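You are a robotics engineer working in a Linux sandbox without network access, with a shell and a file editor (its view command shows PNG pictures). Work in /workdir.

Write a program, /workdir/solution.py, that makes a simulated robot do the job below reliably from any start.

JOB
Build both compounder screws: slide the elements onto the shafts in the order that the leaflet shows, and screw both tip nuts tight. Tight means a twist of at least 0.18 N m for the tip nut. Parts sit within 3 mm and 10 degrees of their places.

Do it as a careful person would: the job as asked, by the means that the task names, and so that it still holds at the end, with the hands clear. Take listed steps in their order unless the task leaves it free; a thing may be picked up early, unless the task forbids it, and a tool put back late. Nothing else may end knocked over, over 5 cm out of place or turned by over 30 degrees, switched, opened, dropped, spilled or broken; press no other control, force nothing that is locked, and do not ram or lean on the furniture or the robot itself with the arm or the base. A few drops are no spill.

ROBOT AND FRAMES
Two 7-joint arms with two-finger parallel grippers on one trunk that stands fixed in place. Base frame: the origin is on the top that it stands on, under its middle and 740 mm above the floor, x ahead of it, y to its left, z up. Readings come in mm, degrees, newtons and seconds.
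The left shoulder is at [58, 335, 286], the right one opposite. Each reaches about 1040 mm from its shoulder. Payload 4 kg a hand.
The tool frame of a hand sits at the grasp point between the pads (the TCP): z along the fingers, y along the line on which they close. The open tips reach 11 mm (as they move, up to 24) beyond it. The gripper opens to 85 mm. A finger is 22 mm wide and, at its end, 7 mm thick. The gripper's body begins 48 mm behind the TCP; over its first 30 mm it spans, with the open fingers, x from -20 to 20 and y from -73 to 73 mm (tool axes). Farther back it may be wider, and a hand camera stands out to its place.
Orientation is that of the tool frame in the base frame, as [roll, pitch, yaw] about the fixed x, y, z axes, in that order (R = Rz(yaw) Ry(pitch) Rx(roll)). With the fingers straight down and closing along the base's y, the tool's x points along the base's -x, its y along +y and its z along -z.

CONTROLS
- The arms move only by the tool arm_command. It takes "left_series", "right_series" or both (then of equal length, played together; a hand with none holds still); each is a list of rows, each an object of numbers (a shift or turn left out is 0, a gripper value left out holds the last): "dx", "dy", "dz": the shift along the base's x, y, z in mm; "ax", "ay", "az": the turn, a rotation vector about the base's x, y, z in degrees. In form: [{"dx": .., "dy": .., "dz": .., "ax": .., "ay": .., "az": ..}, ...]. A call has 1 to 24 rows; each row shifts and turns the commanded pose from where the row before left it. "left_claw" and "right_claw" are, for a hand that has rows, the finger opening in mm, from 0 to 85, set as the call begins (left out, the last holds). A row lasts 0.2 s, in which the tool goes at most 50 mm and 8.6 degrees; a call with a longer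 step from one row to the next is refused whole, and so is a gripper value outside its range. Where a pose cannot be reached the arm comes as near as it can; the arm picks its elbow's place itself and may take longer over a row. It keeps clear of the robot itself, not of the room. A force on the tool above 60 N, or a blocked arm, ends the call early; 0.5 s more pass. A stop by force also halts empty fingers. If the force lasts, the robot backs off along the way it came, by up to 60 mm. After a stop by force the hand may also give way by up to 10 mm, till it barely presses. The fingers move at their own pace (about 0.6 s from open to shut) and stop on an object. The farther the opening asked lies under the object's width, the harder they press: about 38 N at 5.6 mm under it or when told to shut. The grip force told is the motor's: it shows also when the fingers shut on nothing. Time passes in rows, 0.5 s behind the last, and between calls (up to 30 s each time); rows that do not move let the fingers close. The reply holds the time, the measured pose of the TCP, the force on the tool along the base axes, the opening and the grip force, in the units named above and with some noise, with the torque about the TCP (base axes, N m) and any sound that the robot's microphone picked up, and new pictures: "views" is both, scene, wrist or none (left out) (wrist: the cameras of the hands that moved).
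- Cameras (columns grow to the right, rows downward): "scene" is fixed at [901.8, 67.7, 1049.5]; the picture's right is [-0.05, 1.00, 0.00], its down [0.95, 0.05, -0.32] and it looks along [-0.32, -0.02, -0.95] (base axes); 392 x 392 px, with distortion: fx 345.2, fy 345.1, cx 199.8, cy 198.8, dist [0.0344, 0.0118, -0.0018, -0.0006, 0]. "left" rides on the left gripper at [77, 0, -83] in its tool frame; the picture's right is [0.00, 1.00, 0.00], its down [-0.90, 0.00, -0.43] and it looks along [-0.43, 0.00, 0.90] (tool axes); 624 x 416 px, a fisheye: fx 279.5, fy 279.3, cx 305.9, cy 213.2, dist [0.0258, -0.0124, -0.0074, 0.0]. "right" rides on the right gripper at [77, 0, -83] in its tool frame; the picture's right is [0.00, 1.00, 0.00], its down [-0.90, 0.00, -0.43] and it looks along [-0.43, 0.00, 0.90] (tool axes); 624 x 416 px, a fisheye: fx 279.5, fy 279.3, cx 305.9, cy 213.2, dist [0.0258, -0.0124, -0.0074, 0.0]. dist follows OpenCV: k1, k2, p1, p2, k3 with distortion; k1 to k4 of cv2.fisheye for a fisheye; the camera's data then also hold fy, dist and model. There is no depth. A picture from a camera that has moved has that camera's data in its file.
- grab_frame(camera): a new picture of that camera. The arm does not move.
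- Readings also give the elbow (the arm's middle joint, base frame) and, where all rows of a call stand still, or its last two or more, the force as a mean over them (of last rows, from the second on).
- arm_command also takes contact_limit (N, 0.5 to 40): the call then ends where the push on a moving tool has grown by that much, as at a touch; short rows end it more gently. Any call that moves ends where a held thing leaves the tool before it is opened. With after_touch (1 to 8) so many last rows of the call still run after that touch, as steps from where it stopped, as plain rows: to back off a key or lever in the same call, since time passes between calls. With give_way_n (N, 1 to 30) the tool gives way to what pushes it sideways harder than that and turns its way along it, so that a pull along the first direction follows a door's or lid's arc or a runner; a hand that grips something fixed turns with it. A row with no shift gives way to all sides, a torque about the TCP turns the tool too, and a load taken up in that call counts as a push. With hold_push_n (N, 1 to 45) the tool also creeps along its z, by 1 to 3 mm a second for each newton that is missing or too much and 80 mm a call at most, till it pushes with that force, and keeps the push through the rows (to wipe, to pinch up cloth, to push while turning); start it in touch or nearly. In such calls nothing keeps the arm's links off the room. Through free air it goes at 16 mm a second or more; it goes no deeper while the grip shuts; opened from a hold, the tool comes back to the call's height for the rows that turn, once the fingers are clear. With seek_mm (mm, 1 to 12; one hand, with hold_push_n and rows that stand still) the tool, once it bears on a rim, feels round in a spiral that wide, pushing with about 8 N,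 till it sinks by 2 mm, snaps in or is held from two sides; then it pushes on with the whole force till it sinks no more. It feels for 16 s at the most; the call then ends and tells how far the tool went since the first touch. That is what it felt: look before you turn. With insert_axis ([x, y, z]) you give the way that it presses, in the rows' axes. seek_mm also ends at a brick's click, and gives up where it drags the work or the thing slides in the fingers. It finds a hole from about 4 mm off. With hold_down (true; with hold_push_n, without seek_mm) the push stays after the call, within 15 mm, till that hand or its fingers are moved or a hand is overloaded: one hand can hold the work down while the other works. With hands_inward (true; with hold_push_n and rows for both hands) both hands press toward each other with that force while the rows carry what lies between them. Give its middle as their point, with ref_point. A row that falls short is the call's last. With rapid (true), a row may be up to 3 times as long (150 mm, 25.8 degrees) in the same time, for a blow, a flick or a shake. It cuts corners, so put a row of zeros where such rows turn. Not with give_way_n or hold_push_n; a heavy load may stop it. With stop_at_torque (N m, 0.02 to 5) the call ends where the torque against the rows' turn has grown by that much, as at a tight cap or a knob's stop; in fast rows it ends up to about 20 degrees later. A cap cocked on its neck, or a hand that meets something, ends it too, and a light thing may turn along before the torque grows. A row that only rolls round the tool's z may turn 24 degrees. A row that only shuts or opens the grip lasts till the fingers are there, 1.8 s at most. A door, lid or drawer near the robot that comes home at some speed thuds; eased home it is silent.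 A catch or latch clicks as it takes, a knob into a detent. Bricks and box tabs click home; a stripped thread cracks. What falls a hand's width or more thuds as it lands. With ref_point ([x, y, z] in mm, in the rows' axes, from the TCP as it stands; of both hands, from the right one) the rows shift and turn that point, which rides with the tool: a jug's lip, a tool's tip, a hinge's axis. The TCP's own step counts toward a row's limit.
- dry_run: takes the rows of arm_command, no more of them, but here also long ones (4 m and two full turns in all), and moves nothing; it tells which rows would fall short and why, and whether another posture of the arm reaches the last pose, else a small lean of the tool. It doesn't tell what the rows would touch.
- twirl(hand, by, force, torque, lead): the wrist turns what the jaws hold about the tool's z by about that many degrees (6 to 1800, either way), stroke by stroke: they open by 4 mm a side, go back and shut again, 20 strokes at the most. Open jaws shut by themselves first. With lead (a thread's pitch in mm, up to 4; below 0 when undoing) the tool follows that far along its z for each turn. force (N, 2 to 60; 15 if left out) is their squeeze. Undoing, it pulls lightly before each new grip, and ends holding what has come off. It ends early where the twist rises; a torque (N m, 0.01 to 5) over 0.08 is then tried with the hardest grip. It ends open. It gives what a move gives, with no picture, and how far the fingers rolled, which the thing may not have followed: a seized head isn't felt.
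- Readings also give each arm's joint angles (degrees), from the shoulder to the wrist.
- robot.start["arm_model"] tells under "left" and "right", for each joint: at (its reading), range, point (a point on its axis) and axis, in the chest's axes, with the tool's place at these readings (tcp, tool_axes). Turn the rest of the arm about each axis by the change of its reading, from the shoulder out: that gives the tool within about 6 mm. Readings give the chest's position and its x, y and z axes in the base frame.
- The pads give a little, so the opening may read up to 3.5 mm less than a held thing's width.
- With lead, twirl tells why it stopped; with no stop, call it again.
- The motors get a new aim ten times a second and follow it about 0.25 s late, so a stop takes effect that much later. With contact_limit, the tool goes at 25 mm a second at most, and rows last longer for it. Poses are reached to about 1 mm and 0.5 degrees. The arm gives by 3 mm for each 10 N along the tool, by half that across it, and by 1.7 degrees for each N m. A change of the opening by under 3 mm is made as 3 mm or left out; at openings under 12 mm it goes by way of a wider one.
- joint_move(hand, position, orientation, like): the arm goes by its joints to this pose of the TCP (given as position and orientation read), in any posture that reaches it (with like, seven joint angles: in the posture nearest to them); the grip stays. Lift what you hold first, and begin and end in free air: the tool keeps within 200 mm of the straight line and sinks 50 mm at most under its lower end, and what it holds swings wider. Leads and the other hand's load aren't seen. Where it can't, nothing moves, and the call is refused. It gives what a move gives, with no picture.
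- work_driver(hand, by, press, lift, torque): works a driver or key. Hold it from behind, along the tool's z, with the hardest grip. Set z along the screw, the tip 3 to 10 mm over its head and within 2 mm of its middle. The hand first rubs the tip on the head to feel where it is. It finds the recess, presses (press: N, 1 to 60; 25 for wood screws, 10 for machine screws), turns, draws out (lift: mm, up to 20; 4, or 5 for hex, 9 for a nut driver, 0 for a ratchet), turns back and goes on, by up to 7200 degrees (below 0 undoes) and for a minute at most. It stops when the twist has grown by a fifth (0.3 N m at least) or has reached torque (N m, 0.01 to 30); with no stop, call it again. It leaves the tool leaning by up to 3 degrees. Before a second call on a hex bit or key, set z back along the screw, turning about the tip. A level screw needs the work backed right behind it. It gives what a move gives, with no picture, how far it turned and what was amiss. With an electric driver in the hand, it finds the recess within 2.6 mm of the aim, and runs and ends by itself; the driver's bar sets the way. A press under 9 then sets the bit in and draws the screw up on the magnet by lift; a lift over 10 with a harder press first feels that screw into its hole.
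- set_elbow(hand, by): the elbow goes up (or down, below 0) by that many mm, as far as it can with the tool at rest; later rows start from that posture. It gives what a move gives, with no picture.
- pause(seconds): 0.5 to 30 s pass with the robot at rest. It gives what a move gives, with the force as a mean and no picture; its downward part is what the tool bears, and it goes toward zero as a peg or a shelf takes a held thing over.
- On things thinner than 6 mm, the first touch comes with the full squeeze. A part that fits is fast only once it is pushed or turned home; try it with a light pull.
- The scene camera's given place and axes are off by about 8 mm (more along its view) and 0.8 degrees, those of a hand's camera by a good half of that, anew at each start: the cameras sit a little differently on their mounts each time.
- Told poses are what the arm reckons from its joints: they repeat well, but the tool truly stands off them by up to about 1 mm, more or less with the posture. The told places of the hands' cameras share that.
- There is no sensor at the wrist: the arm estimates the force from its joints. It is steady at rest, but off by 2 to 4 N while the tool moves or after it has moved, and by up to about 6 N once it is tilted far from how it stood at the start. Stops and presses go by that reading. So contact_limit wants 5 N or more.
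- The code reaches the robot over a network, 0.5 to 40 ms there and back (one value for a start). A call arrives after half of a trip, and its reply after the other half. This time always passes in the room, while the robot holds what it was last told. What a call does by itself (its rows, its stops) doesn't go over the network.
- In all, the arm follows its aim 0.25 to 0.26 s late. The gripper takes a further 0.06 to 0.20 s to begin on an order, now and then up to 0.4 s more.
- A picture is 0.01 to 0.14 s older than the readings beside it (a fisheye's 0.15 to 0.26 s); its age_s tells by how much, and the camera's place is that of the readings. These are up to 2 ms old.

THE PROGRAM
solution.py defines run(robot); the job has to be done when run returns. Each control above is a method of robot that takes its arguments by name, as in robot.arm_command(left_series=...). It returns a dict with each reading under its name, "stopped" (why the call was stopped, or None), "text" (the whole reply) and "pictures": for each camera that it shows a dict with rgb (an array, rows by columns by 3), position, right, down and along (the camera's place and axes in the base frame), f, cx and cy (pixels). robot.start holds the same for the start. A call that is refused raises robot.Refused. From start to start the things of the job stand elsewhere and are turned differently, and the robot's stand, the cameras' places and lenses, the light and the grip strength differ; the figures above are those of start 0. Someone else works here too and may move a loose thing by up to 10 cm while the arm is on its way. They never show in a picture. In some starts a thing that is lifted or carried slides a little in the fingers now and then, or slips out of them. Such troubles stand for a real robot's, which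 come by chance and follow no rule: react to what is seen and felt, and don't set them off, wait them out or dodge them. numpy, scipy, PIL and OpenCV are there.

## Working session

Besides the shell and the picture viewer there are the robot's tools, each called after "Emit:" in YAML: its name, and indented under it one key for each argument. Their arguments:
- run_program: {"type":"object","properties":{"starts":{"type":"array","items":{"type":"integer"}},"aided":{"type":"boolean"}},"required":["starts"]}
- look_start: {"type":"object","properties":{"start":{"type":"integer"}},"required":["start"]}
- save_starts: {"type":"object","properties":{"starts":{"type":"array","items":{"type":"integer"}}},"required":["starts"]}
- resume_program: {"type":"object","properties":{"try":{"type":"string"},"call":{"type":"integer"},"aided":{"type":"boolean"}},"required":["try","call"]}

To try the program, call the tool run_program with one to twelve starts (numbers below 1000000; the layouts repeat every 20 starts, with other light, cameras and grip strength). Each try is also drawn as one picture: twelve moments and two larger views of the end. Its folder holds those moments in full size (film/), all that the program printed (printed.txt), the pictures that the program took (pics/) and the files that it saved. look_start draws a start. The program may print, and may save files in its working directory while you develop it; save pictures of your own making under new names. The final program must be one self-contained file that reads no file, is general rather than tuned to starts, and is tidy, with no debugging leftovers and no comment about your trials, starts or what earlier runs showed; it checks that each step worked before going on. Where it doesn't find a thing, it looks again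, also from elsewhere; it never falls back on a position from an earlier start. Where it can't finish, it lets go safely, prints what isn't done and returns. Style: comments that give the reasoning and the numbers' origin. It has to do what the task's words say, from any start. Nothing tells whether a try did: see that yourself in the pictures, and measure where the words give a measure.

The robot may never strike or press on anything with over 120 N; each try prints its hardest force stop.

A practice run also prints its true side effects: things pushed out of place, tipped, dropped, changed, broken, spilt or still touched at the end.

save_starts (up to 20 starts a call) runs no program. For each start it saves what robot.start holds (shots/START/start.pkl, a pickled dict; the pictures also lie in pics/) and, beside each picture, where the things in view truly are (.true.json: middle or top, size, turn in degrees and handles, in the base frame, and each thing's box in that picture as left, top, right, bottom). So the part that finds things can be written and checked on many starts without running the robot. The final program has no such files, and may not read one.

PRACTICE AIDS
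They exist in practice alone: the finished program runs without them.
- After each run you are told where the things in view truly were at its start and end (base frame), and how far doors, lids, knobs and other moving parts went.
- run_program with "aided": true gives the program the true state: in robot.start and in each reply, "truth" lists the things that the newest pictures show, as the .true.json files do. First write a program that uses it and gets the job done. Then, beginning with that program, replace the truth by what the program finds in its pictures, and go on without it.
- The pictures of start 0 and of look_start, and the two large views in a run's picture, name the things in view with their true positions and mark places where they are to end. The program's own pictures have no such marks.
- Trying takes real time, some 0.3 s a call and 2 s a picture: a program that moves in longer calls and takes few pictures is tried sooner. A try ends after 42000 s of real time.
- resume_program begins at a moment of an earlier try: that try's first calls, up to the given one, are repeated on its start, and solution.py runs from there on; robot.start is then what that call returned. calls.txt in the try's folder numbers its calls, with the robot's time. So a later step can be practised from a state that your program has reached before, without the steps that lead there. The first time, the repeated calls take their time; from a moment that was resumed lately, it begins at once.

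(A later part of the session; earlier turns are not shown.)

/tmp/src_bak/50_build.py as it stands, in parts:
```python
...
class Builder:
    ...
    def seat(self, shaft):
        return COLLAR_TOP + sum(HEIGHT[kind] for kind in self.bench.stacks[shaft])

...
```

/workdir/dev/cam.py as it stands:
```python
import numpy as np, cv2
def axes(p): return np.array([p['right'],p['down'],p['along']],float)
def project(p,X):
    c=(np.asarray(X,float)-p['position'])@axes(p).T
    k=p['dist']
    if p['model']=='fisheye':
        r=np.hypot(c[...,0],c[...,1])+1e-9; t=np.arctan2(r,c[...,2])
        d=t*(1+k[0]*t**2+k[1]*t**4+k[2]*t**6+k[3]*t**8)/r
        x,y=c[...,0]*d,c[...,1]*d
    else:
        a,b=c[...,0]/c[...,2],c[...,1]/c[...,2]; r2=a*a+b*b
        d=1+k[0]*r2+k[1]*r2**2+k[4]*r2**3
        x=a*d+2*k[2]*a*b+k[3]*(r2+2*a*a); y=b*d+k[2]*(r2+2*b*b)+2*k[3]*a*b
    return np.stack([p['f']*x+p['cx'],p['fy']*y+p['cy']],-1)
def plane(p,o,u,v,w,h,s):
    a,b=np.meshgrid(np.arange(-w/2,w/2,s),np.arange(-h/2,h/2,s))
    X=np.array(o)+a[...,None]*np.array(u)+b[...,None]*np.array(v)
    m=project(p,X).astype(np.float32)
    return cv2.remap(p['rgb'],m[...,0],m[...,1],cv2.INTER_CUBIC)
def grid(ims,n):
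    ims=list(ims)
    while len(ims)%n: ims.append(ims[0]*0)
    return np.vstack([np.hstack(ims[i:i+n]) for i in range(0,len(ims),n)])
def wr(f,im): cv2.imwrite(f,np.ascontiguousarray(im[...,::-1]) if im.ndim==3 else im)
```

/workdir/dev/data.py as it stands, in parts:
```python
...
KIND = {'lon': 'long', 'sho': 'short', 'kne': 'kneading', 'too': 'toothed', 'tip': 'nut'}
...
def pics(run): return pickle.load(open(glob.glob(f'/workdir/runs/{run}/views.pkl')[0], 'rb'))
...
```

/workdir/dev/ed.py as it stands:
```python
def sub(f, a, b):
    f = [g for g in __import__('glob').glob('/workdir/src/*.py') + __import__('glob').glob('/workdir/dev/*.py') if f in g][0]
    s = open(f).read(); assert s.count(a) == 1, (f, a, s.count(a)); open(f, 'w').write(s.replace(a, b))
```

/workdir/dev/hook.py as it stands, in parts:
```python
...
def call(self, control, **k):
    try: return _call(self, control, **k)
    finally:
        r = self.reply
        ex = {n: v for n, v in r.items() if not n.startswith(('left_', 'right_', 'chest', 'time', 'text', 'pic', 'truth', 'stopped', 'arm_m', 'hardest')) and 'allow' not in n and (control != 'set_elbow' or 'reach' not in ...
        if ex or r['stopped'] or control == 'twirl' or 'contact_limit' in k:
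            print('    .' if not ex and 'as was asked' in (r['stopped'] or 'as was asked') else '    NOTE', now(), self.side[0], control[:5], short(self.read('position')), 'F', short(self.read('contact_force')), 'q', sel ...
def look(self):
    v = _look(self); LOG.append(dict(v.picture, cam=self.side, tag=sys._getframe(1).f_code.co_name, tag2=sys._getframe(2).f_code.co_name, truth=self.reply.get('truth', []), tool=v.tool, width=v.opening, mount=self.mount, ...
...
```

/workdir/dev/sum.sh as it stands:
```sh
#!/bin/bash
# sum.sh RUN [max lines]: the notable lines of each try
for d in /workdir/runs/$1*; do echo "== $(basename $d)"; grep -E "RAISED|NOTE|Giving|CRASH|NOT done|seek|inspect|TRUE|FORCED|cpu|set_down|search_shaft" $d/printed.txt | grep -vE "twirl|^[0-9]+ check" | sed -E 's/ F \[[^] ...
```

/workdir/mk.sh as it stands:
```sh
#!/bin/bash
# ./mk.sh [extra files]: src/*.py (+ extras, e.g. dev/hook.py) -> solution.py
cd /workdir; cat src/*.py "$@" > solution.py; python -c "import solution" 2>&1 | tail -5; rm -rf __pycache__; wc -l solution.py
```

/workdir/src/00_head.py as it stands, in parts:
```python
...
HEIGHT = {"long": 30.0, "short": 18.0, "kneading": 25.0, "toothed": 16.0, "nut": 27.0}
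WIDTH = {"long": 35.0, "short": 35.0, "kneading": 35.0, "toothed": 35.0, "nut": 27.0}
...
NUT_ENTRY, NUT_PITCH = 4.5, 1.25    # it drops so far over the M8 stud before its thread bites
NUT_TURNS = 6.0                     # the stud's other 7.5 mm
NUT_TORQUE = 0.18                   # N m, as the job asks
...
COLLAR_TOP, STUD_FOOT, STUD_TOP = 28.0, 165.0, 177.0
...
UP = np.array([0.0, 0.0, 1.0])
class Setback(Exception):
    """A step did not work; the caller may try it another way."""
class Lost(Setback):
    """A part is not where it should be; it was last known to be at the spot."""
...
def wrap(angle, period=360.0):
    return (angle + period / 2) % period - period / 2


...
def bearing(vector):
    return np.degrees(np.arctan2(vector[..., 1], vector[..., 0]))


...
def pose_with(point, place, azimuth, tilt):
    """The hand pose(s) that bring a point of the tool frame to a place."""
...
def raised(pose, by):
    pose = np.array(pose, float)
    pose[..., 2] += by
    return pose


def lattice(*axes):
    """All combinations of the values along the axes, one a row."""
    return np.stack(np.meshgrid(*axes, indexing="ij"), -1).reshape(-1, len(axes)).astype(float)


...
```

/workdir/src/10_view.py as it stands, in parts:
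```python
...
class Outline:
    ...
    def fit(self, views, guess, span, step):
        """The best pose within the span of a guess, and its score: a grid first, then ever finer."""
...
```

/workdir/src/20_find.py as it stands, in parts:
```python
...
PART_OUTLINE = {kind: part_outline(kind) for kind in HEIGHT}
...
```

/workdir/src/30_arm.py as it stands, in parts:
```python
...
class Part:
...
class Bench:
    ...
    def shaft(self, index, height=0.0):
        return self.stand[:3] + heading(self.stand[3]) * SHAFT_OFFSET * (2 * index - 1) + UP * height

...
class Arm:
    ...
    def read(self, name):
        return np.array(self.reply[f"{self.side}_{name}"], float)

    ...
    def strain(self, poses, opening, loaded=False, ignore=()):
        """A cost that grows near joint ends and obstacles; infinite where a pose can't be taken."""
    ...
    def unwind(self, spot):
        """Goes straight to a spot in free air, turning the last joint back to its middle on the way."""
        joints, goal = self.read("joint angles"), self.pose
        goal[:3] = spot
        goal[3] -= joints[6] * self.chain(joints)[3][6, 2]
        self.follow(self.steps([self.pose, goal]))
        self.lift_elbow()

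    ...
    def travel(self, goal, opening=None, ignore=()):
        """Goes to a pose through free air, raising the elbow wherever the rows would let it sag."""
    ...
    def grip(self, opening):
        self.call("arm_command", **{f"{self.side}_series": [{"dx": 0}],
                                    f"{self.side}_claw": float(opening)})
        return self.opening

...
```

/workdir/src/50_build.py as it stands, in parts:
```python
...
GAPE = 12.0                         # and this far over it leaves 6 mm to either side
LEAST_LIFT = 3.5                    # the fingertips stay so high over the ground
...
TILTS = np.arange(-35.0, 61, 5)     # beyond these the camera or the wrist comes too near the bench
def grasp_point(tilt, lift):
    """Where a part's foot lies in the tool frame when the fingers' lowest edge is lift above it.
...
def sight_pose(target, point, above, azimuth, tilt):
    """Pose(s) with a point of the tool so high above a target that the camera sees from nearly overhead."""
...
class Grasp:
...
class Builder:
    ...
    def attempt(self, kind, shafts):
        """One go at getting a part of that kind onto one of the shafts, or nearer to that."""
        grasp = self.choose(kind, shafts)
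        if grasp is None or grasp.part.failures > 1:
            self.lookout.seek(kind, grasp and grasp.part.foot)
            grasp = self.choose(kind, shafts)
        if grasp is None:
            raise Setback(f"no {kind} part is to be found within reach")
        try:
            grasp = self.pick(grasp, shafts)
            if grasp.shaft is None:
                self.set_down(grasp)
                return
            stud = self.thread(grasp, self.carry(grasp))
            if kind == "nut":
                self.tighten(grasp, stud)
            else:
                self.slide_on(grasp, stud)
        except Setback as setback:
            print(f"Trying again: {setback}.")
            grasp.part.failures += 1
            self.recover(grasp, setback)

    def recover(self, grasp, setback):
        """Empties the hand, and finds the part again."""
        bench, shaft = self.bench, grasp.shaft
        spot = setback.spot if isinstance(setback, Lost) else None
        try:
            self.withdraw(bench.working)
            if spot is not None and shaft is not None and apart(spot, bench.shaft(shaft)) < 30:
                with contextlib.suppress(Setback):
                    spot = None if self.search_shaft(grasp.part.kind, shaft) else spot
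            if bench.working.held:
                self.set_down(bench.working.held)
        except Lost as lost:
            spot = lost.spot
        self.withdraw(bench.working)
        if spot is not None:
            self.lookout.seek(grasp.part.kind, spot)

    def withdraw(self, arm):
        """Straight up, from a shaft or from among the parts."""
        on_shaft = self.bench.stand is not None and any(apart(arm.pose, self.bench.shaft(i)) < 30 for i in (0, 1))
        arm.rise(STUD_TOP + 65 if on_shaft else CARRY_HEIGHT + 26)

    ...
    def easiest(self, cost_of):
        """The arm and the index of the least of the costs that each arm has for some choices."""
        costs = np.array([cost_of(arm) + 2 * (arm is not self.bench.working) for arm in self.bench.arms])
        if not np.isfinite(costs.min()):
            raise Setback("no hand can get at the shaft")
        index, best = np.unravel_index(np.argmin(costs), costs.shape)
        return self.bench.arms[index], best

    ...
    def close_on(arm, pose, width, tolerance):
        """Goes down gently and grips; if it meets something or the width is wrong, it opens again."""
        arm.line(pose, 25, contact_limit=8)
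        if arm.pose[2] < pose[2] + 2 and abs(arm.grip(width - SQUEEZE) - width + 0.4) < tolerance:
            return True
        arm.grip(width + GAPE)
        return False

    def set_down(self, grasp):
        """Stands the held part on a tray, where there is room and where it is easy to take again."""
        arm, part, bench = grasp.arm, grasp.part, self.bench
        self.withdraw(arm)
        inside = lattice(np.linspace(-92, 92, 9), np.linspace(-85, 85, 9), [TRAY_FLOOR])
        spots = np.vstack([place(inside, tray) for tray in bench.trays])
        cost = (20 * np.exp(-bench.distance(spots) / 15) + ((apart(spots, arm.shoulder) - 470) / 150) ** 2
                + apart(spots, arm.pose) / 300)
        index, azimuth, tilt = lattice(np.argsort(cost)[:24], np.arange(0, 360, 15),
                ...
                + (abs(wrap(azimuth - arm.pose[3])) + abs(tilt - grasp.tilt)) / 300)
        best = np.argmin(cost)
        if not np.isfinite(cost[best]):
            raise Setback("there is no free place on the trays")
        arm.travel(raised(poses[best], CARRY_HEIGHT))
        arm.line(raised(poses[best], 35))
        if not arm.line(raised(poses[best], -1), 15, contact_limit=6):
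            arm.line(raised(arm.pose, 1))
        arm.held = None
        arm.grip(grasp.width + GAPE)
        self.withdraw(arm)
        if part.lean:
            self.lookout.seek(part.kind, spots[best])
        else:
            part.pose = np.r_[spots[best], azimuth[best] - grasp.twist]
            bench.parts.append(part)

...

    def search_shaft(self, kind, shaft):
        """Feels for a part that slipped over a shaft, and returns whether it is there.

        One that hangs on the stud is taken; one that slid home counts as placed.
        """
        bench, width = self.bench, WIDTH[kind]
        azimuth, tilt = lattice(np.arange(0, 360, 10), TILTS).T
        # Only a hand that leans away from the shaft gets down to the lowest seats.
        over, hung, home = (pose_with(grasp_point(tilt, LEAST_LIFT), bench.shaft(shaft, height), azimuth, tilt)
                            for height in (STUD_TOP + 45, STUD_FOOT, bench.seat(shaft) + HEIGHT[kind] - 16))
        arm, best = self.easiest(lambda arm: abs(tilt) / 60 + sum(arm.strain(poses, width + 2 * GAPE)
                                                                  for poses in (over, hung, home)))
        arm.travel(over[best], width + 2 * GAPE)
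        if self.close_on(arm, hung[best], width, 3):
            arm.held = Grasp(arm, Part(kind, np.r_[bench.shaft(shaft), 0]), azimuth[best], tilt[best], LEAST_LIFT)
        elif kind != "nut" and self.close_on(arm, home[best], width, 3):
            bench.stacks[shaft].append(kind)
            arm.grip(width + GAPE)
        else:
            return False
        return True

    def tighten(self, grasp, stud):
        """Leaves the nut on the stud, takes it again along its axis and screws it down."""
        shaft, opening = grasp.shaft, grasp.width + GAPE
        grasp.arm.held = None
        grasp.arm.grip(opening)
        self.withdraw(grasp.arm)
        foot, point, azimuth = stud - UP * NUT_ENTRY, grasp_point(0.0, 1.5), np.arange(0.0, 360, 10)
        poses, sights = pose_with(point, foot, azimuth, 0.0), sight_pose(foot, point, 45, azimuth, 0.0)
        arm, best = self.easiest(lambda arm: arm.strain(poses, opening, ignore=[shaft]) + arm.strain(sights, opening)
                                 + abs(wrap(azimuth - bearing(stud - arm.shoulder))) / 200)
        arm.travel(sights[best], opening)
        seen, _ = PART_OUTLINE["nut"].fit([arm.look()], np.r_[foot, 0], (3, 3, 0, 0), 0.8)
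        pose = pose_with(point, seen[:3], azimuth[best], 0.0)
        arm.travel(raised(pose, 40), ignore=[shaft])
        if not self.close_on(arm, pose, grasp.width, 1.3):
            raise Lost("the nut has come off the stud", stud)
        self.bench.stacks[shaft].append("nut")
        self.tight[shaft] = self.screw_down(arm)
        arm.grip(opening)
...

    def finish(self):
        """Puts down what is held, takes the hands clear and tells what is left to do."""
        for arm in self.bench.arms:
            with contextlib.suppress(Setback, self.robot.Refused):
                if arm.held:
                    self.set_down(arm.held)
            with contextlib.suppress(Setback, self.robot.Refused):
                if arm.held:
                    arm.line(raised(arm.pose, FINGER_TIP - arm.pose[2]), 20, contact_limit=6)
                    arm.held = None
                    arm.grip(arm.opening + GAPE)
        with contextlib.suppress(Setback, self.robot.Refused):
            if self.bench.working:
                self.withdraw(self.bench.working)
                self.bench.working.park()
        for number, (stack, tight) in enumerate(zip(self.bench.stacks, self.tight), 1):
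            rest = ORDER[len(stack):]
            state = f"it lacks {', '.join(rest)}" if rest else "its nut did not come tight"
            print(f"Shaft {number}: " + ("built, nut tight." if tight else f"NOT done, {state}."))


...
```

Emit:
run_program:
  starts: [605,626,647]
  aided: true

```text
start 605: the program ran to its end; ended at 1575 s after 584 calls; force stops 0; side effects: none; picture: runs/017_start605/film.png
truly, at the start (base frame, mm): screw shaft stand middle [442.0, -230.0, 88.0], turned 133.0 degrees; long conveying element middle [609.0, -378.0, 19.0], turned -164.0 degrees; long conveying element middle [370.0, -104.0, 15.0], turned -107.0 degrees; short conveying element middle [759.0, -289.0, 13.0], turned 146.0 degrees; short conveying element middle [810.0, -387.0, 13.0], turned -78.0 degrees; kneading block middle [723.0, -384.0, 17.0], turned 170.0 degrees; kneading block middle [125.0, 28.0, 13.0], turned -117.0 degrees; long conveying element middle [683.0, -431.0, 19.0], turned 121.0 degrees; long conveying element middle [253.0, 48.0, 19.0], turned -12.0 degrees; toothed mixing element middle [374.0, 134.0, 12.0], turned -168.0 degrees; toothed mixing element middle [295.0, 274.0, 8.0], turned -131.0 degrees; short conveying element middle [342.0, 35.0, 13.0], turned -119.0 degrees; short conveying element middle [640.0, -314.0, 13.0], turned -5.0 degrees; tip nut middle [407.0, 62.0, 18.0], turned -54.0 degrees; tip nut middle [735.0, -487.0, 18.0], turned -63.0 degrees; compounder screw leaflet middle [343.0, -334.0, 133.0], turned 132.0 degrees
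truly, at the end (base frame, mm): screw shaft stand middle [441.0, -232.0, 88.0], turned 131.0 degrees; long conveying element middle [474.0, -270.0, 116.0], turned 133.0 degrees; long conveying element middle [474.0, -270.0, 43.0], turned -51.0 degrees; short conveying element middle [408.0, -195.0, 67.0], turned -50.0 degrees; short conveying element middle [408.0, -195.0, 156.0], turned -50.0 degrees; kneading block middle [474.0, -270.0, 88.0], turned -51.0 degrees; kneading block middle [408.0, -195.0, 88.0], turned -50.0 degrees; long conveying element middle [408.0, -195.0, 43.0], turned 130.0 degrees; long conveying element middle [408.0, -195.0, 116.0], turned -48.0 degrees; toothed mixing element middle [408.0, -195.0, 139.0], turned -50.0 degrees; toothed mixing element middle [474.0, -270.0, 139.0], turned 131.0 degrees; short conveying element middle [474.0, -270.0, 156.0], turned -50.0 degrees; short conveying element middle [474.0, -270.0, 67.0], turned 132.0 degrees; tip nut middle [474.0, -270.0, 178.0], turned 49.0 degrees; tip nut middle [408.0, -195.0, 178.0], turned -27.0 degrees; compounder screw leaflet middle [342.0, -334.0, 133.0], turned 132.0 degrees

start 626: the program ran to its end; ended at 1580 s after 580 calls; force stops 0; side effects: none; picture: runs/017_start626/film.png
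truly, at the start (base frame, mm): screw shaft stand middle [443.0, 153.0, 88.0], turned 36.0 degrees; long conveying element middle [181.0, -152.0, 19.0], turned 144.0 degrees; long conveying element middle [642.0, 136.0, 15.0], turned 178.0 degrees; short conveying element middle [305.0, -206.0, 13.0], turned 76.0 degrees; short conveying element middle [410.0, -224.0, 9.0], turned -10.0 degrees; kneading block middle [274.0, -77.0, 17.0], turned -132.0 degrees; kneading block middle [793.0, 332.0, 17.0], turned -30.0 degrees; long conveying element middle [419.0, -150.0, 19.0], turned 34.0 degrees; long conveying element middle [708.0, 336.0, 19.0], turned 72.0 degrees; toothed mixing element middle [759.0, 191.0, 12.0], turned -43.0 degrees; toothed mixing element middle [869.0, 288.0, 12.0], turned 143.0 degrees; short conveying element middle [729.0, 246.0, 13.0], turned -120.0 degrees; short conveying element middle [227.0, -107.0, 13.0], turned 172.0 degrees; tip nut middle [726.0, 148.0, 18.0], turned -73.0 degrees; tip nut middle [123.0, -170.0, 18.0], turned 107.0 degrees; compounder screw leaflet middle [244.0, 235.0, 133.0], turned 40.0 degrees
truly, at the end (base frame, mm): screw shaft stand middle [443.0, 153.0, 88.0], turned 36.0 degrees; long conveying element middle [483.0, 183.0, 43.0], turned 40.0 degrees; long conveying element middle [403.0, 123.0, 116.0], turned 36.0 degrees; short conveying element middle [403.0, 123.0, 67.0], turned 35.0 degrees; short conveying element middle [483.0, 183.0, 67.0], turned -140.0 degrees; kneading block middle [403.0, 123.0, 88.0], turned 33.0 degrees; kneading block middle [483.0, 183.0, 88.0], turned 35.0 degrees; long conveying element middle [403.0, 123.0, 43.0], turned -143.0 degrees; long conveying element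 middle [483.0, 183.0, 116.0], turned -143.0 degrees; toothed mixing element middle [403.0, 123.0, 139.0], turned 35.0 degrees; toothed mixing element middle [483.0, 183.0, 139.0], turned 33.0 degrees; short conveying element middle [483.0, 183.0, 156.0], turned 36.0 degrees; short conveying element middle [403.0, 123.0, 156.0], turned -146.0 degrees; tip nut middle [483.0, 183.0, 178.0], turned -23.0 degrees; tip nut middle [403.0, 123.0, 178.0], turned 142.0 degrees

start 647: the program ran to its end; ended at 1542 s after 581 calls; force stops 0; side effects: none; picture: runs/017_start647/film.png
truly, at the start (base frame, mm): screw shaft stand middle [431.0, 35.0, 88.0], turned -56.0 degrees; long conveying element middle [462.0, -264.0, 19.0], turned -76.0 degrees; long conveying element middle [509.0, 256.0, 19.0], turned -124.0 degrees; short conveying element middle [569.0, -349.0, 13.0], turned 78.0 degrees; short conveying element middle [455.0, -395.0, 13.0], turned 100.0 degrees; kneading block middle [556.0, -270.0, 17.0], turned 6.0 degrees; kneading block middle [440.0, 422.0, 17.0], turned 134.0 degrees; long conveying element middle [405.0, -182.0, 19.0], turned -55.0 degrees; long conveying element middle [457.0, 326.0, 19.0], turned 62.0 degrees; toothed mixing element middle [563.0, 353.0, 12.0], turned -32.0 degrees; toothed mixing element middle [517.0, 417.0, 12.0], turned -134.0 degrees; short conveying element middle [406.0, 217.0, 13.0], turned 126.0 degrees; short conveying element middle [594.0, -181.0, 13.0], turned 122.0 degrees; tip nut middle [601.0, 210.0, 18.0], turned -76.0 degrees; tip nut middle [502.0, -461.0, 14.0], turned -54.0 degrees; compounder screw leaflet middle [218.0, -71.0, 133.0], turned 90.0 degrees
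truly, at the end (base frame, mm): screw shaft stand middle [431.0, 35.0, 88.0], turned -56.0 degrees; long conveying element middle [459.0, -7.0, 43.0], turned 120.0 degrees; long conveying element middle [459.0, -6.0, 116.0], turned 125.0 degrees; short conveying element middle [403.0, 76.0, 67.0], turned -59.0 degrees; short conveying element middle [403.0, 76.0, 156.0], turned 124.0 degrees; kneading block middle [459.0, -6.0, 88.0], turned 124.0 degrees; kneading block middle [403.0, 76.0, 88.0], turned -58.0 degrees; long conveying element middle [403.0, 76.0, 43.0], turned 127.0 degrees; long conveying element middle [403.0, 76.0, 116.0], turned -55.0 degrees; toothed mixing element middle [403.0, 76.0, 139.0], turned 123.0 degrees; toothed mixing element middle [459.0, -6.0, 139.0], turned 123.0 degrees; short conveying element middle [459.0, -6.0, 67.0], turned 126.0 degrees; short conveying element middle [459.0, -6.0, 156.0], turned 123.0 degrees; tip nut middle [459.0, -6.0, 178.0], turned -4.0 degrees; tip nut middle [403.0, 76.0, 178.0], turned -62.0 degrees; near end flap middle [450.0, -735.0, 1.0], turned to 150.0 degrees (shut 0.0, open 170.0)
truly, parts that move: near end flap turns from 0 (shut) to 170 (open) degrees: 150 at the start, 150 to 150 on the way, 150 at the end
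```

```bash
cd /workdir && bash dev/sum.sh 017 42 170
```

```text
== 017_start605
    NOTE 147 r arm_c [350.3, -90.1, 234.7] w 26.9  6 (right hand): the held thing left the tool; the commanded pose is n {'heard': 'thud'}
147 carry (<r long[251.9, 49.6, 4.0, 167.4]/0.58/0 az517 t10 l10 s1 f180>) RAISED Lost('the part slipped out of the fingers')
204 inspect (long [296.3, -17.1, 4.0]) -> True
   TRUE [('long ', [301.0, -21.0, 21.0], 90, 41.0)]
204 seek (long [350.3, -90.1, 234.7]) -> None
258 FORCED stud long [407.9, -190.7, 218.6, -77.4, 10.0]
270 search_shaft (long 0) -> True
281 set_down (<r long[236.8, 65.5, 4.0, 50.0]/1.00/0 az150 t-35 l4 sNone f0.0>) -> None
    NOTE 450 r arm_c [128.9, 31.7, 90.7] w 26.9  3 (right hand): the held thing left the tool; the commanded pose is n 
450 pick (<r kneading[124.7, 28.5, 0.0, 63.1]/0.55/0 az213 t30 l4 s0 f180> (0)) RAISED Lost('the part slipped out of the fingers')
481 seek (kneading [128.9, 31.7, 90.7]) -> None
515 set_down (<l kneading[222.3, 18.7, 4.0, 89.8]/0.62/1 az210 t30 l14 s0 f180>) -> None
    NOTE 525 l arm_c [293.6, -38.5, 147.5] w 27.2  3 (left hand): the held thing left the tool; the commanded pose is no 
525 carry (<l kneading[222.9, 18.2, 4.0, 91.2]/0.62/1 az210 t20 l10 s0 f180>) RAISED Lost('the part slipped out of the fingers')
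550 seek (kneading [293.6, -38.5, 147.5]) -> None
674 seek (long [233.7, 127.8, 4.0]) -> None
674 set_down (<r long[300.8, -19.9, 4.0, 311.0]/0.35/0/LEAN90m17 az311 t-20 l4 sNone f0.0>) -> None
    NOTE 767 r arm_c [378.2, 62.8, 157.0] w 27.7  7 (right hand): the held thing left the tool; the commanded pose is n {'heard': 'thud'}
767 carry (<r toothed[294.3, 274.7, 0.0, 48.5]/0.57/0 az49 t0 l4 s1 f180>) RAISED Lost('the part slipped out of the fingers')
790 seek (toothed [378.2, 62.8, 157.0]) -> None
846 FORCED tumble short [327.2, -19.3, 48.7, -156.8, 64.8]
876 seek (short [327.2, -19.3, 48.7]) -> None
    NOTE 894 r arm_c [300.3, -28.8, 89.8] w 26.9  3 (right hand): the held thing left the tool; the commanded pose is n 
894 pick (<r short[297.9, -29.1, 4.0, 58.9]/0.56/0 az179 t10 l4 s1 f180> (0 1)) RAISED Lost('the part slipped out of the fingers')
920 seek (short [300.3, -28.8, 89.8]) -> None
979 FORCED stud short [412.4, -192.2, 219.4, 172.7, 20.0]
990 search_shaft (short 0) -> True
1000 set_down (<r short[333.2, -0.1, 4.0, 0.0]/1.00/0 az30 t-15 l4 sNone f0.0>) -> None
1048 FORCED stud nut [476.5, -266.1, 217.1, 142.6, -0.0]
1059 search_shaft (nut 1) -> True
1068 set_down (<r nut[605.0, -350.1, 4.0, -5.0]/1.00/0 az345 t-10 l4 sNone f0.0>) -> None
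    NOTE 1303 r arm_c [668.1, -423.6, 158.0] w 18.8  4 (right hand): the held thing left the tool; the commanded pose is n {'heard': 'thud'}
1303 carry (<r nut[735.7, -486.7, 4.0, 78.8]/0.16/0 az409 t20 l4 s0 f0>) RAISED Lost('the part slipped out of the fingers')
1323 seek (nut [668.1, -423.6, 158.0]) -> None
cpu 175 sim 1576 pics 119
== 017_start626
    NOTE 166 r arm_c [402.4, 123.0, 186.7] w 46.7  {'heard': 'thud'}
188 FORCED tumble long [694.8, 155.2, 74.3, 84.1, 65.0]
256 inspect (long [698.8, 155.2, 4.0]) -> True
   TRUE [('long ', [697.0, 158.0, 21.0], 90, 169.0), ('tip n', [727.0, 147.0, 18.0], 0, -73.0)]
256 seek (long [694.8, 155.2, 74.3]) -> None
323 FORCED tumble short [238.4, -212.2, 73.0, -142.4, 61.9]
385 inspect (short [231.4, -218.2, 4.0]) -> True
   TRUE [('long ', [697.0, 158.0, 21.0], 90, 169.0), ('short', [234.0, -217.0, 21.0], 90, -53.0)]
385 seek (short [238.4, -212.2, 73.0]) -> None
529 FORCED sight long [535.8, 237.2, 239.4, -133.2, 0.0]
    NOTE 530 l arm_c [535.8, 237.6, 239.5] w 60.3  {'heard': 'thud'}
582 inspect (long [539.8, 248.2, 0.0]) -> True
   TRUE [('long ', [697.0, 158.0, 21.0], 90, 169.0), ('long ', [540.0, 250.0, 17.0], 90, -114.0), ('short', [234.0, -217.0, 21.0], 90, -53.0)]
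582 seek (long [535.8, 237.2, 239.4]) -> None
624 seek (long [608.7, 271.2, 4.0]) -> None
624 set_down (<l long[540.2, 249.0, 0.0, 336.1]/0.35/0/LEAN91m18 az336 t-20 l14 sNone f0.0>) -> None
737 inspect (long [587.3, 277.3, 4.0]) -> True
   TRUE [('long ', [587.0, 276.0, 21.0], 90, -15.0), ('short', [234.0, -217.0, 21.0], 90, -53.0)]
737 seek (long [608.3, 271.3, 4.0]) -> None
737 set_down (<l long[697.0, 157.2, 4.0, 79.8]/0.35/0/LEAN90m17 az350 t0 l10 sNone f0.0>) -> None
779 seek (long [608.4, 271.1, 4.0]) -> None
779 set_down (<l long[587.5, 275.9, 4.0, 255.0]/0.35/0/LEAN91m17 az255 t50 l10 sNone f0.0>) -> None
838 FORCED tumble toothed [762.4, 191.8, 74.3, -76.0, 65.0]
857 seek (toothed [762.4, 191.8, 74.3]) -> None
1021 seek (short [208.6, -102.2, 4.0]) -> None
1021 set_down (<l short[232.9, -216.9, 4.0, 36.6]/0.35/0/LEAN90m18 az217 t45 l4 sNone f0.0>) -> None
1069 FORCED tumble nut [757.4, 187.3, 62.9, 77.2, 65.0]
1096 seek (nut [757.4, 187.3, 62.9]) -> None
1351 set_down (<l nut[145.7, -168.4, 4.0, 80.0]/0.16/1 az180 t20 l10 s0 f90>) -> None
cpu 192 sim 1580 pics 129
== 017_start647
135 pick (<r long[461.8, -264.2, 4.0, 104.4]/0.51/0 az134 t0 l10 s0 f0> (0 1)) RAISED Lost('the long part is not where it was seen')
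159 seek (long [461.8, -264.2, 4.0]) -> None
216 FORCED stud long [401.6, 75.3, 229.1, 114.8, 10.0]
224 search_shaft (long 0) -> True
234 set_down (<r long[462.8, -199.7, 4.0, -10.0]/1.00/0 az120 t-35 l4 sNone f0.0>) -> None
    NOTE 260 r arm_c [402.6, 74.4, 159.5] w 47.5  {'heard': 'thud'}
404 FORCED tumble long [592.2, 397.2, 75.2, 103.5, 62.0]
468 inspect (long [411.2, 308.2, 4.0]) -> True
   TRUE [('long ', [414.0, 313.0, 21.0], 90, 7.0)]
468 seek (long [592.2, 397.2, 75.2]) -> None
536 seek (long [521.0, 247.7, 4.0]) -> None
536 set_down (<l long[414.1, 313.1, 4.0, 277.0]/0.35/0/LEAN90m17 az277 t-20 l4 sNone f0.0>) -> None
654 FORCED tumble short [557.2, -294.7, 57.1, 104.2, 62.0]
716 inspect (short [556.2, -285.7, 4.0]) -> True
   TRUE [('short', [557.0, -288.0, 21.0], 90, 14.0)]
716 seek (short [557.2, -294.7, 57.1]) -> None
785 seek (short [552.7, -285.2, 4.0]) -> None
785 set_down (<r short[555.9, -288.5, 4.0, 104.6]/0.35/0/LEAN90m17 az105 t45 l4 sNone f0.0>) -> None
840 FORCED tumble nut [611.0, -431.4, 71.6, 88.3, 62.1]
897 inspect (nut [610.0, -464.4, 0.0]) -> True
   TRUE [('tip n', [611.0, -461.0, 11.0], 133, -123.0)]
897 seek (nut [611.0, -431.4, 71.6]) -> None
1178 seek (nut [581.2, -375.4, 4.0]) -> None
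1178 set_down (<r nut[610.3, -465.8, 0.0, 89.8]/0.24/0/LEAN124m15 az90 t-35 l4 sNone f0.0>) -> None
1200 FORCED tumble nut [617.9, -328.3, 56.8, 87.5, 61.9]
1260 inspect (nut [627.9, -330.3, 4.0]) -> True
   TRUE [('tip n', [626.0, -336.0, 15.0], 132, -71.0)]
1260 seek (nut [617.9, -328.3, 56.8]) -> None
1306 seek (nut [558.4, -354.0, 4.0]) -> None
1306 set_down (<r nut[627.1, -332.0, 4.0, 244.6]/0.28/0/LEAN133m15 az425 t60 l10 sNone f0.0>) -> None
cpu 183 sim 1542 pics 129
```

```bash
cd /workdir && cat > dev/t_moved.py <<'EOF'
from data import *
L = pics(sys.argv[1]); last = {}
for p in L:
    for t in p['truth']:
        if t['name'][:3] not in KIND:
            s = (t['centre'], t['yaw'])
            if last.get(t['name']) != s: print(round(p['t']), p['tag'], t['name'], s)
            last[t['name']] = s
print('last picture', L[-1]['t'])
EOF
python dev/t_moved.py 017_start605; grep -E "twirl" runs/017_start605/printed.txt | cut -c1-200; grep -E "^    \. " runs/017_start605/printed.txt | grep -E "asked" | cut -c1-150 | head -20
```

```text
24 look_round screw shaft stand ([442.0, -230.0, 88.0], 133.0)
24 look_round compounder screw leaflet ([343.0, -334.0, 133.0], 132.0)
30 look_round second element tray ([283.0, 78.0, 6.0], 135.0)
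90 look_round first element tray ([717.0, -351.0, 6.0], 146.0)
1070 approach screw shaft stand ([441.0, -232.0, 88.0], 131.0)
1070 approach compounder screw leaflet ([342.0, -334.0, 133.0], 132.0)
last picture 1360.8
    NOTE 1159 r twirl [474.2, -269.3, 194.3] F [0.0, -1.3, 1.6] q [36, 24, 39, 103, -18, 59, -80] w 40.9  {'fingers rolled': 900.0, 'strokes': 6}
    NOTE 1222 r twirl [474.3, -269.0, 192.2] F [-1.7, 0.3, -0.4] q [56, 41, 79, 103, -42, 73, -176] w 40.3  {'fingers rolled': 840.0, 'strokes': 6}
    NOTE 1273 r twirl [475.0, -269.5, 191.0] F [-0.4, -0.9, 0.0] q [30, 23, 30, 103, -13, 57, -42] w 40.3 the twist at the wrist rose to the torque asked for {'fingers rolled': 425.0, 'strokes': 5}
    NOTE 1285 r twirl [475.1, -269.8, 190.9] F [0.4, -0.6, 0.5] q [31, 24, 31, 103, -14, 57, -50] w 39.5 the twist at the wrist rose to the torque asked for {'fingers rolled': 2.0, 'strokes': 2}
    NOTE 1432 r twirl [408.5, -194.1, 193.7] F [-0.3, 0.2, 0.5] q [76, 49, 97, 112, -49, 80, -175] w 40.3  {'fingers rolled': 840.0, 'strokes': 6}
    NOTE 1492 r twirl [408.4, -193.8, 190.7] F [-1.2, -1.0, 0.3] q [75, 49, 96, 111, -49, 80, -175] w 40.3  {'fingers rolled': 720.0, 'strokes': 5}
    NOTE 1556 r twirl [408.4, -193.6, 189.3] F [-1.8, -0.2, -0.2] q [52, 20, 40, 111, -15, 56, -36] w 40.3 the twist at the wrist rose to the torque asked for {'fingers rolled': 579.0, 'strokes': 6}
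    NOTE 1568 r twirl [408.5, -193.8, 189.2] F [-0.9, 0.0, 0.2] q [53, 20, 42, 111, -16, 55, -46] w 39.5 the twist at the wrist rose to the torque asked for {'fingers rolled': 2.0, 'strokes': 2}
    . 340 r arm_c [476.5, -266.8, 184.3] F [-2.0, -3.9, -0.8] q [28, 24, 27, 103, -13, 56, -104] w 34.4  6 (right hand): the force on the tool changed
    . 341 r arm_c [476.8, -267.1, 183.9] F [-1.4, -2.8, 1.8] q [28, 24, 27, 103, -13, 56, -104] w 34.4  3 (right hand): the force on the tool changed 
    . 344 r arm_c [477.1, -265.6, 183.9] F [0.6, -1.7, -0.5] q [28, 24, 27, 103, -13, 56, -104] w 34.4  3 (right hand): the force on the tool changed 
    . 346 r arm_c [476.8, -265.6, 183.8] F [-0.3, -1.3, -0.8] q [28, 24, 27, 103, -13, 56, -104] w 34.4  3 (right hand): the force on the tool changed
    . 350 r arm_c [476.9, -265.2, 184.2] F [1.3, -0.2, 0.0] q [27, 24, 25, 103, -12, 56, -98] w 34.4  4 (right hand): the force on the tool changed by
    . 351 r arm_c [477.0, -265.2, 184.1] F [2.8, 0.3, -1.0] q [27, 24, 25, 103, -12, 56, -98] w 34.4  3 (right hand): the force on the tool changed by
    . 356 r arm_c [476.5, -266.2, 185.4] F [2.2, 0.8, -0.8] q [29, 24, 28, 103, -13, 57, -109] w 34.4  4 (right hand): the force on the tool changed b
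    . 357 r arm_c [476.4, -266.3, 185.5] F [2.1, 1.4, -0.6] q [29, 24, 28, 103, -13, 56, -108] w 34.4  3 (right hand): the force on the tool changed b
    . 421 r arm_c [476.2, -266.6, 182.9] F [0.5, -0.5, -0.6] q [32, 25, 32, 103, -16, 57, -111] w 34.7  5 (right hand): the force on the tool changed 
```

```bash
cd /workdir; grep -nE "^(    \. |    NOTE )?10(4[0-9]|5[0-9]|6[0-9]|7[0-3]) " runs/017_start605/printed.txt | cut -c1-230; awk '{ for(i=1;i<=NF;i++) if ($i+0>=1046 && $i+0<=1066 && i<=4) {print; break} }' runs/017_start605/calls.txt | cut -c1-250 | head -24; sed -n 1,2p runs/017_start605/calls.txt | cut -c1-200
```

```text
243:    . 1041 r arm_c [408.1, 62.1, 30.4] F [-0.1, 0.1, 2.2] q [36, 50, -20, 89, 21, 45, 71] w 38.9  
244:1043 pick (<r nut[407.8, 62.2, 4.0, 56.2]/0.15/0 az136 t0 l4 s1 f90> (0 1)) -> <r nut[407.8, 62.2, 4.0, 56.2]/0.15/0 az136 t0 l4 s1 f90>
245:1047 carry (<r nut[407.8, 62.2, 4.0, 56.2]/0.15/0 az136 t0 l4 s1 f90>) -> [476.6, -266.2, 177.0]
246:1048 FORCED stud nut [476.5, -266.1, 217.1, 142.6, -0.0]
248:    . 1058 r arm_c [478.5, -266.0, 192.6] F [-0.2, -0.9, 1.6] q [10, 29, 5, 92, -5, 70, -13] w 51.5  
249:1059 search_shaft (nut 1) -> True
250:    . 1066 r arm_c [606.3, -350.5, 30.5] F [-0.7, -0.9, -0.7] q [0, 56, 8, 71, -9, 64, -6] w 26.9  
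251:1068 set_down (<r nut[605.0, -350.1, 4.0, -5.0]/1.00/0 az345 t-10 l4 sNone f0.0>) -> None
252:1068 choose (nut (0 1)) -> <r nut[605.0, -350.1, 4.0, -5.0]/1.00/0 az345 t0 l4 s1 f180>
253:1070 check (nut[604.8, -347.5, 4.0, -5.0]/1.00/0 (v) (12 12 0 90)) -> None
254:1073 check (nut[604.5, -347.1, 4.0, -5.0]/1.00/0 (v v) (1.50 1.50 0 5)) -> None
499 1046.3 s arm_command
500 1047.1 s arm_command
501 1048.2 s arm_command
502 1049.3 s arm_command
503 1050.3 s arm_command
504 1054.9 s arm_command
505 1057.8 s arm_command
506 1059.4 s arm_command
507 1060.5 s arm_command
508 1062.5 s arm_command
509 1063.4 s arm_command
1 1.1 s arm_command
2 5.4 s arm_command
```

```bash
cd /workdir && grep -E "^(    \. |    NOTE )?(3[1-6][0-9]|4[0-3][0-9]) " runs/017_start605/printed.txt | sed -E 's/ q \[[^]]*\]//' | cut -c1-150; grep -cE "force on the tool changed" runs/01[367]*/printed.txt
```

```text
310 slide_on (<r long[238.4, 65.2, 4.0, 1.6]/1.00/0 az180 t10 l10 s0 f0> [408.9, -192.1, 177.0]) -> None
310 choose (short (0 1)) -> <r short[640.5, -312.2, 4.0, 173.7]/0.49/0 az474 t0 l4 s1 f0>
316 check (short[640.7, -312.4, 4.0, 175.6]/0.49/0 (v) (12 12 0 90)) -> None
319 check (short[640.8, -312.5, 4.0, 176.1]/0.49/0 (v v) (1.50 1.50 0 5)) -> None
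    . 321 r arm_c [639.9, -312.2, 29.6] F [0.1, 0.6, 2.0] w 46.8  
324 pick (<r short[640.8, -312.5, 4.0, 176.1]/0.49/0 az476 t0 l4 s1 f0> (0 1)) -> <r short[640.8, -312.5, 4.0, 176.1]/0.49/0 az476 t0 l4 s1 f0>
333 carry (<r short[640.8, -312.5, 4.0, 176.1]/0.49/0 az476 t0 l4 s1 f0>) -> [476.3, -266.1, 177.0]
    . 338 r arm_c [476.1, -265.4, 194.7] F [-0.3, -1.0, 1.0] w 34.4  
338 thread (<r short[640.8, -312.5, 4.0, 176.1]/0.49/0 az476 t0 l4 s1 f0> [476.3, -266.1, 177.0]) -> [476.3, -266.1, 177.0]
    . 340 r arm_c [476.5, -266.8, 184.3] F [-2.0, -3.9, -0.8] w 34.4  6 (right hand): the force on the tool changed by as much as was asked 
    . 341 r arm_c [476.8, -267.1, 183.9] F [-1.4, -2.8, 1.8] w 34.4  3 (right hand): the force on the tool changed by as much as was asked 
    . 344 r arm_c [477.1, -265.6, 183.9] F [0.6, -1.7, -0.5] w 34.4  3 (right hand): the force on the tool changed by as much as was asked 
    . 346 r arm_c [476.8, -265.6, 183.8] F [-0.3, -1.3, -0.8] w 34.4  3 (right hand): the force on the tool changed by as much as was asked 
    . 350 r arm_c [476.9, -265.2, 184.2] F [1.3, -0.2, 0.0] w 34.4  4 (right hand): the force on the tool changed by as much as was asked 
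    . 351 r arm_c [477.0, -265.2, 184.1] F [2.8, 0.3, -1.0] w 34.4  3 (right hand): the force on the tool changed by as much as was asked 
    . 356 r arm_c [476.5, -266.2, 185.4] F [2.2, 0.8, -0.8] w 34.4  4 (right hand): the force on the tool changed by as much as was asked 
    . 357 r arm_c [476.4, -266.3, 185.5] F [2.1, 1.4, -0.6] w 34.4  3 (right hand): the force on the tool changed by as much as was asked 
361 slide_on (<r short[640.8, -312.5, 4.0, 176.1]/0.49/0 az476 t0 l4 s1 f0> [476.3, -266.1, 177.0]) -> None
361 choose (short (0)) -> <r short[759.2, -287.7, 4.0, 145.3]/0.48/0 az335 t10 l4 s0 f0>
366 check (short[758.9, -287.7, 4.0, 146.3]/0.48/0 (v) (12 12 0 90)) -> None
368 check (short[758.9, -287.8, 4.0, 147.0]/0.48/0 (v v) (1.50 1.50 0 5)) -> None
401 check (kneading[723.6, -383.2, 4.0, 169.6]/0.57/0 (v v) (1.50 1.50 0 5)) -> None
    . 403 r arm_c [723.5, -383.4, 29.7] F [-0.2, -1.7, 2.8] w 47.3  
406 pick (<r kneading[723.6, -383.2, 4.0, 169.6]/0.57/0 az460 t0 l4 s1 f0> (0 1)) -> <r kneading[723.6, -383.2, 4.0, 169.6]/0.57/0 az459 t0 l4 s1 f0>
415 carry (<r kneading[723.6, -383.2, 4.0, 169.6]/0.57/0 az459 t0 l4 s1 f0>) -> [476.2, -265.9, 177.0]
    . 419 r arm_c [476.0, -265.5, 194.2] F [0.6, -0.5, 1.0] w 34.7  
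419 thread (<r kneading[723.6, -383.2, 4.0, 169.6]/0.57/0 az459 t0 l4 s1 f0> [476.2, -265.9, 177.0]) -> [476.2, -265.9, 177.0]
    . 421 r arm_c [476.2, -266.6, 182.9] F [0.5, -0.5, -0.6] w 34.7  5 (right hand): the force on the tool changed by as much as was asked 
    . 424 r arm_c [476.4, -266.5, 139.0] F [0.4, -5.8, 3.3] w 34.7  
428 slide_on (<r kneading[723.6, -383.2, 4.0, 169.6]/0.57/0 az459 t0 l4 s1 f0> [476.2, -265.9, 177.0]) -> None
428 choose (kneading (0)) -> <r kneading[124.6, 28.1, 0.0, 63.5]/0.55/0 az214 t30 l4 s0 f180>
runs/013_start400/printed.txt:3
runs/013_start421/printed.txt:25
runs/013_start442/printed.txt:14
runs/013_start463/printed.txt:5
runs/016_start421/printed.txt:6
runs/016_start463/printed.txt:0
runs/017_start605/printed.txt:14
runs/017_start626/printed.txt:9
runs/017_start647/printed.txt:11
```

```bash
cd /workdir && cat > /tmp/e4.py <<'EOF'
import sys; sys.path.insert(0, '/workdir/dev')
from ed import sub
sub('50_build', '''            if kind == "nut":
                self.tighten(grasp, stud)
''', '''            if kind == "nut":
                self.let_go(grasp.arm, grasp.width)
                self.tighten(grasp.shaft, stud)
''')
sub('50_build', '''                with contextlib.suppress(Setback):
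                    spot = None if self.search_shaft(grasp.part.kind, shaft) else spot
''', '''                with contextlib.suppress(Setback):      # it may have fallen onto the stud
                    if grasp.part.kind == "nut":
                        self.tighten(shaft, bench.shaft(shaft, STUD_TOP))
                    else:
                        self.search_shaft(grasp.part.kind, shaft)
                    spot = None
''')
sub('50_build', '''        arm.held = None
        arm.grip(grasp.width + GAPE)
        self.withdraw(arm)
        if part.lean:''', '''        self.let_go(arm, grasp.width)
        if part.lean:''')
sub('50_build', '''    def set_down(self, grasp):''', '''    def let_go(self, arm, width):
        arm.held = None
        arm.grip(width + GAPE)
        self.withdraw(arm)

    def set_down(self, grasp):''')
sub('50_build', '''                arm.grip(width + GAPE)
                self.withdraw(arm)
                return
''', '''                self.let_go(arm, width)
                return
''')
s = open('/workdir/src/50_build.py').read()
a, b = s.index('    def search_shaft'), s.index('    def finish')
s = s[:a] + '''    def search_shaft(self, kind, shaft):
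        """Feels for an element on a shaft: one that hangs on the stud is taken, one that slid home is placed."""
        bench, width = self.bench, WIDTH[kind]
        azimuth, tilt = lattice(np.arange(0, 360, 10), TILTS).T
        # Only a hand that leans away from the shaft gets down to the lowest seats.
        over, hung, home = (pose_with(grasp_point(tilt, LEAST_LIFT), bench.shaft(shaft, height), azimuth, tilt)
                            for height in (STUD_TOP + 45, STUD_FOOT, bench.seat(shaft) + HEIGHT[kind] - 16))
        arm, best = self.easiest(lambda arm: abs(tilt) / 60 + sum(arm.strain(poses, width + 2 * GAPE)
                                                                  for poses in (over, hung, home)))
        arm.travel(over[best], width + 2 * GAPE)
        if self.close_on(arm, hung[best], width, 3):
            arm.held = Grasp(arm, Part(kind, np.r_[bench.shaft(shaft), 0]), azimuth[best], tilt[best], LEAST_LIFT)
        elif self.close_on(arm, home[best], width, 3):
            bench.stacks[shaft].append(kind)
            self.let_go(arm, width)
        else:
            raise Setback(f"the {kind} element is not on the shaft")

    def tighten(self, shaft, stud):
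        """Takes the nut that stands on a stud along its axis, and screws it down."""
        width, opening = WIDTH["nut"], WIDTH["nut"] + GAPE
        foot, point, azimuth = stud - UP * NUT_ENTRY, grasp_point(0.0, 1.5), np.arange(0.0, 360, 10)
        poses, sights = pose_with(point, foot, azimuth, 0.0), sight_pose(foot, point, 45, azimuth, 0.0)
        arm, best = self.easiest(lambda arm: arm.strain(poses, opening, ignore=[shaft]) + arm.strain(sights, opening)
                                 + abs(wrap(azimuth - bearing(stud - arm.shoulder))) / 200)
        # At first a rising twist counts only near the thread's end; at a second go the nut may be there already.
        for least_turns in (NUT_TURNS - 1.5, 0):
            arm.travel(sights[best], opening)
            seen, _ = PART_OUTLINE["nut"].fit([arm.look()], np.r_[foot, 0], (3, 3, 0, 0), 0.8)
            pose = pose_with(point, seen[:3], azimuth[best], 0.0)
            arm.travel(raised(pose, 40), ignore=[shaft])
            if not self.close_on(arm, pose, width, 1.3):
                raise Lost("the nut is not on the stud", stud)
            self.tight[shaft] = self.screw_down(arm, least_turns)
            self.let_go(arm, width)
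            arm.unwind(arm.pose[:3])
            if self.tight[shaft]:
                break
        self.bench.stacks[shaft].append("nut")

    @staticmethod
    def screw_down(arm, least_turns):
        """Returns whether the twist rose to the torque asked for, after at least so many turns."""
        turns = 0.0
        for _ in range(6):
            reply = arm.call("twirl", hand=arm.side, by=900, force=20, torque=NUT_TORQUE, lead=NUT_PITCH)
            turns += reply.get("fingers rolled", 0) / 360
            if "torque asked" in str(reply["stopped"]) and turns >= least_turns:
                # A short last stroke covers the reading's error; a weak grip slips before it ends.
                arm.call("twirl", hand=arm.side, by=40, force=20, torque=1.5 * NUT_TORQUE, lead=NUT_PITCH)
                return True
            if turns > NUT_TURNS + 1:       # any farther, the fingertips would come down on the stack
                break
        return False

''' + s[b:]
open('/workdir/src/50_build.py', 'w').write(s)
EOF
python /tmp/e4.py && bash mk.sh dev/hook.py
```

```text
1628 solution.py
```

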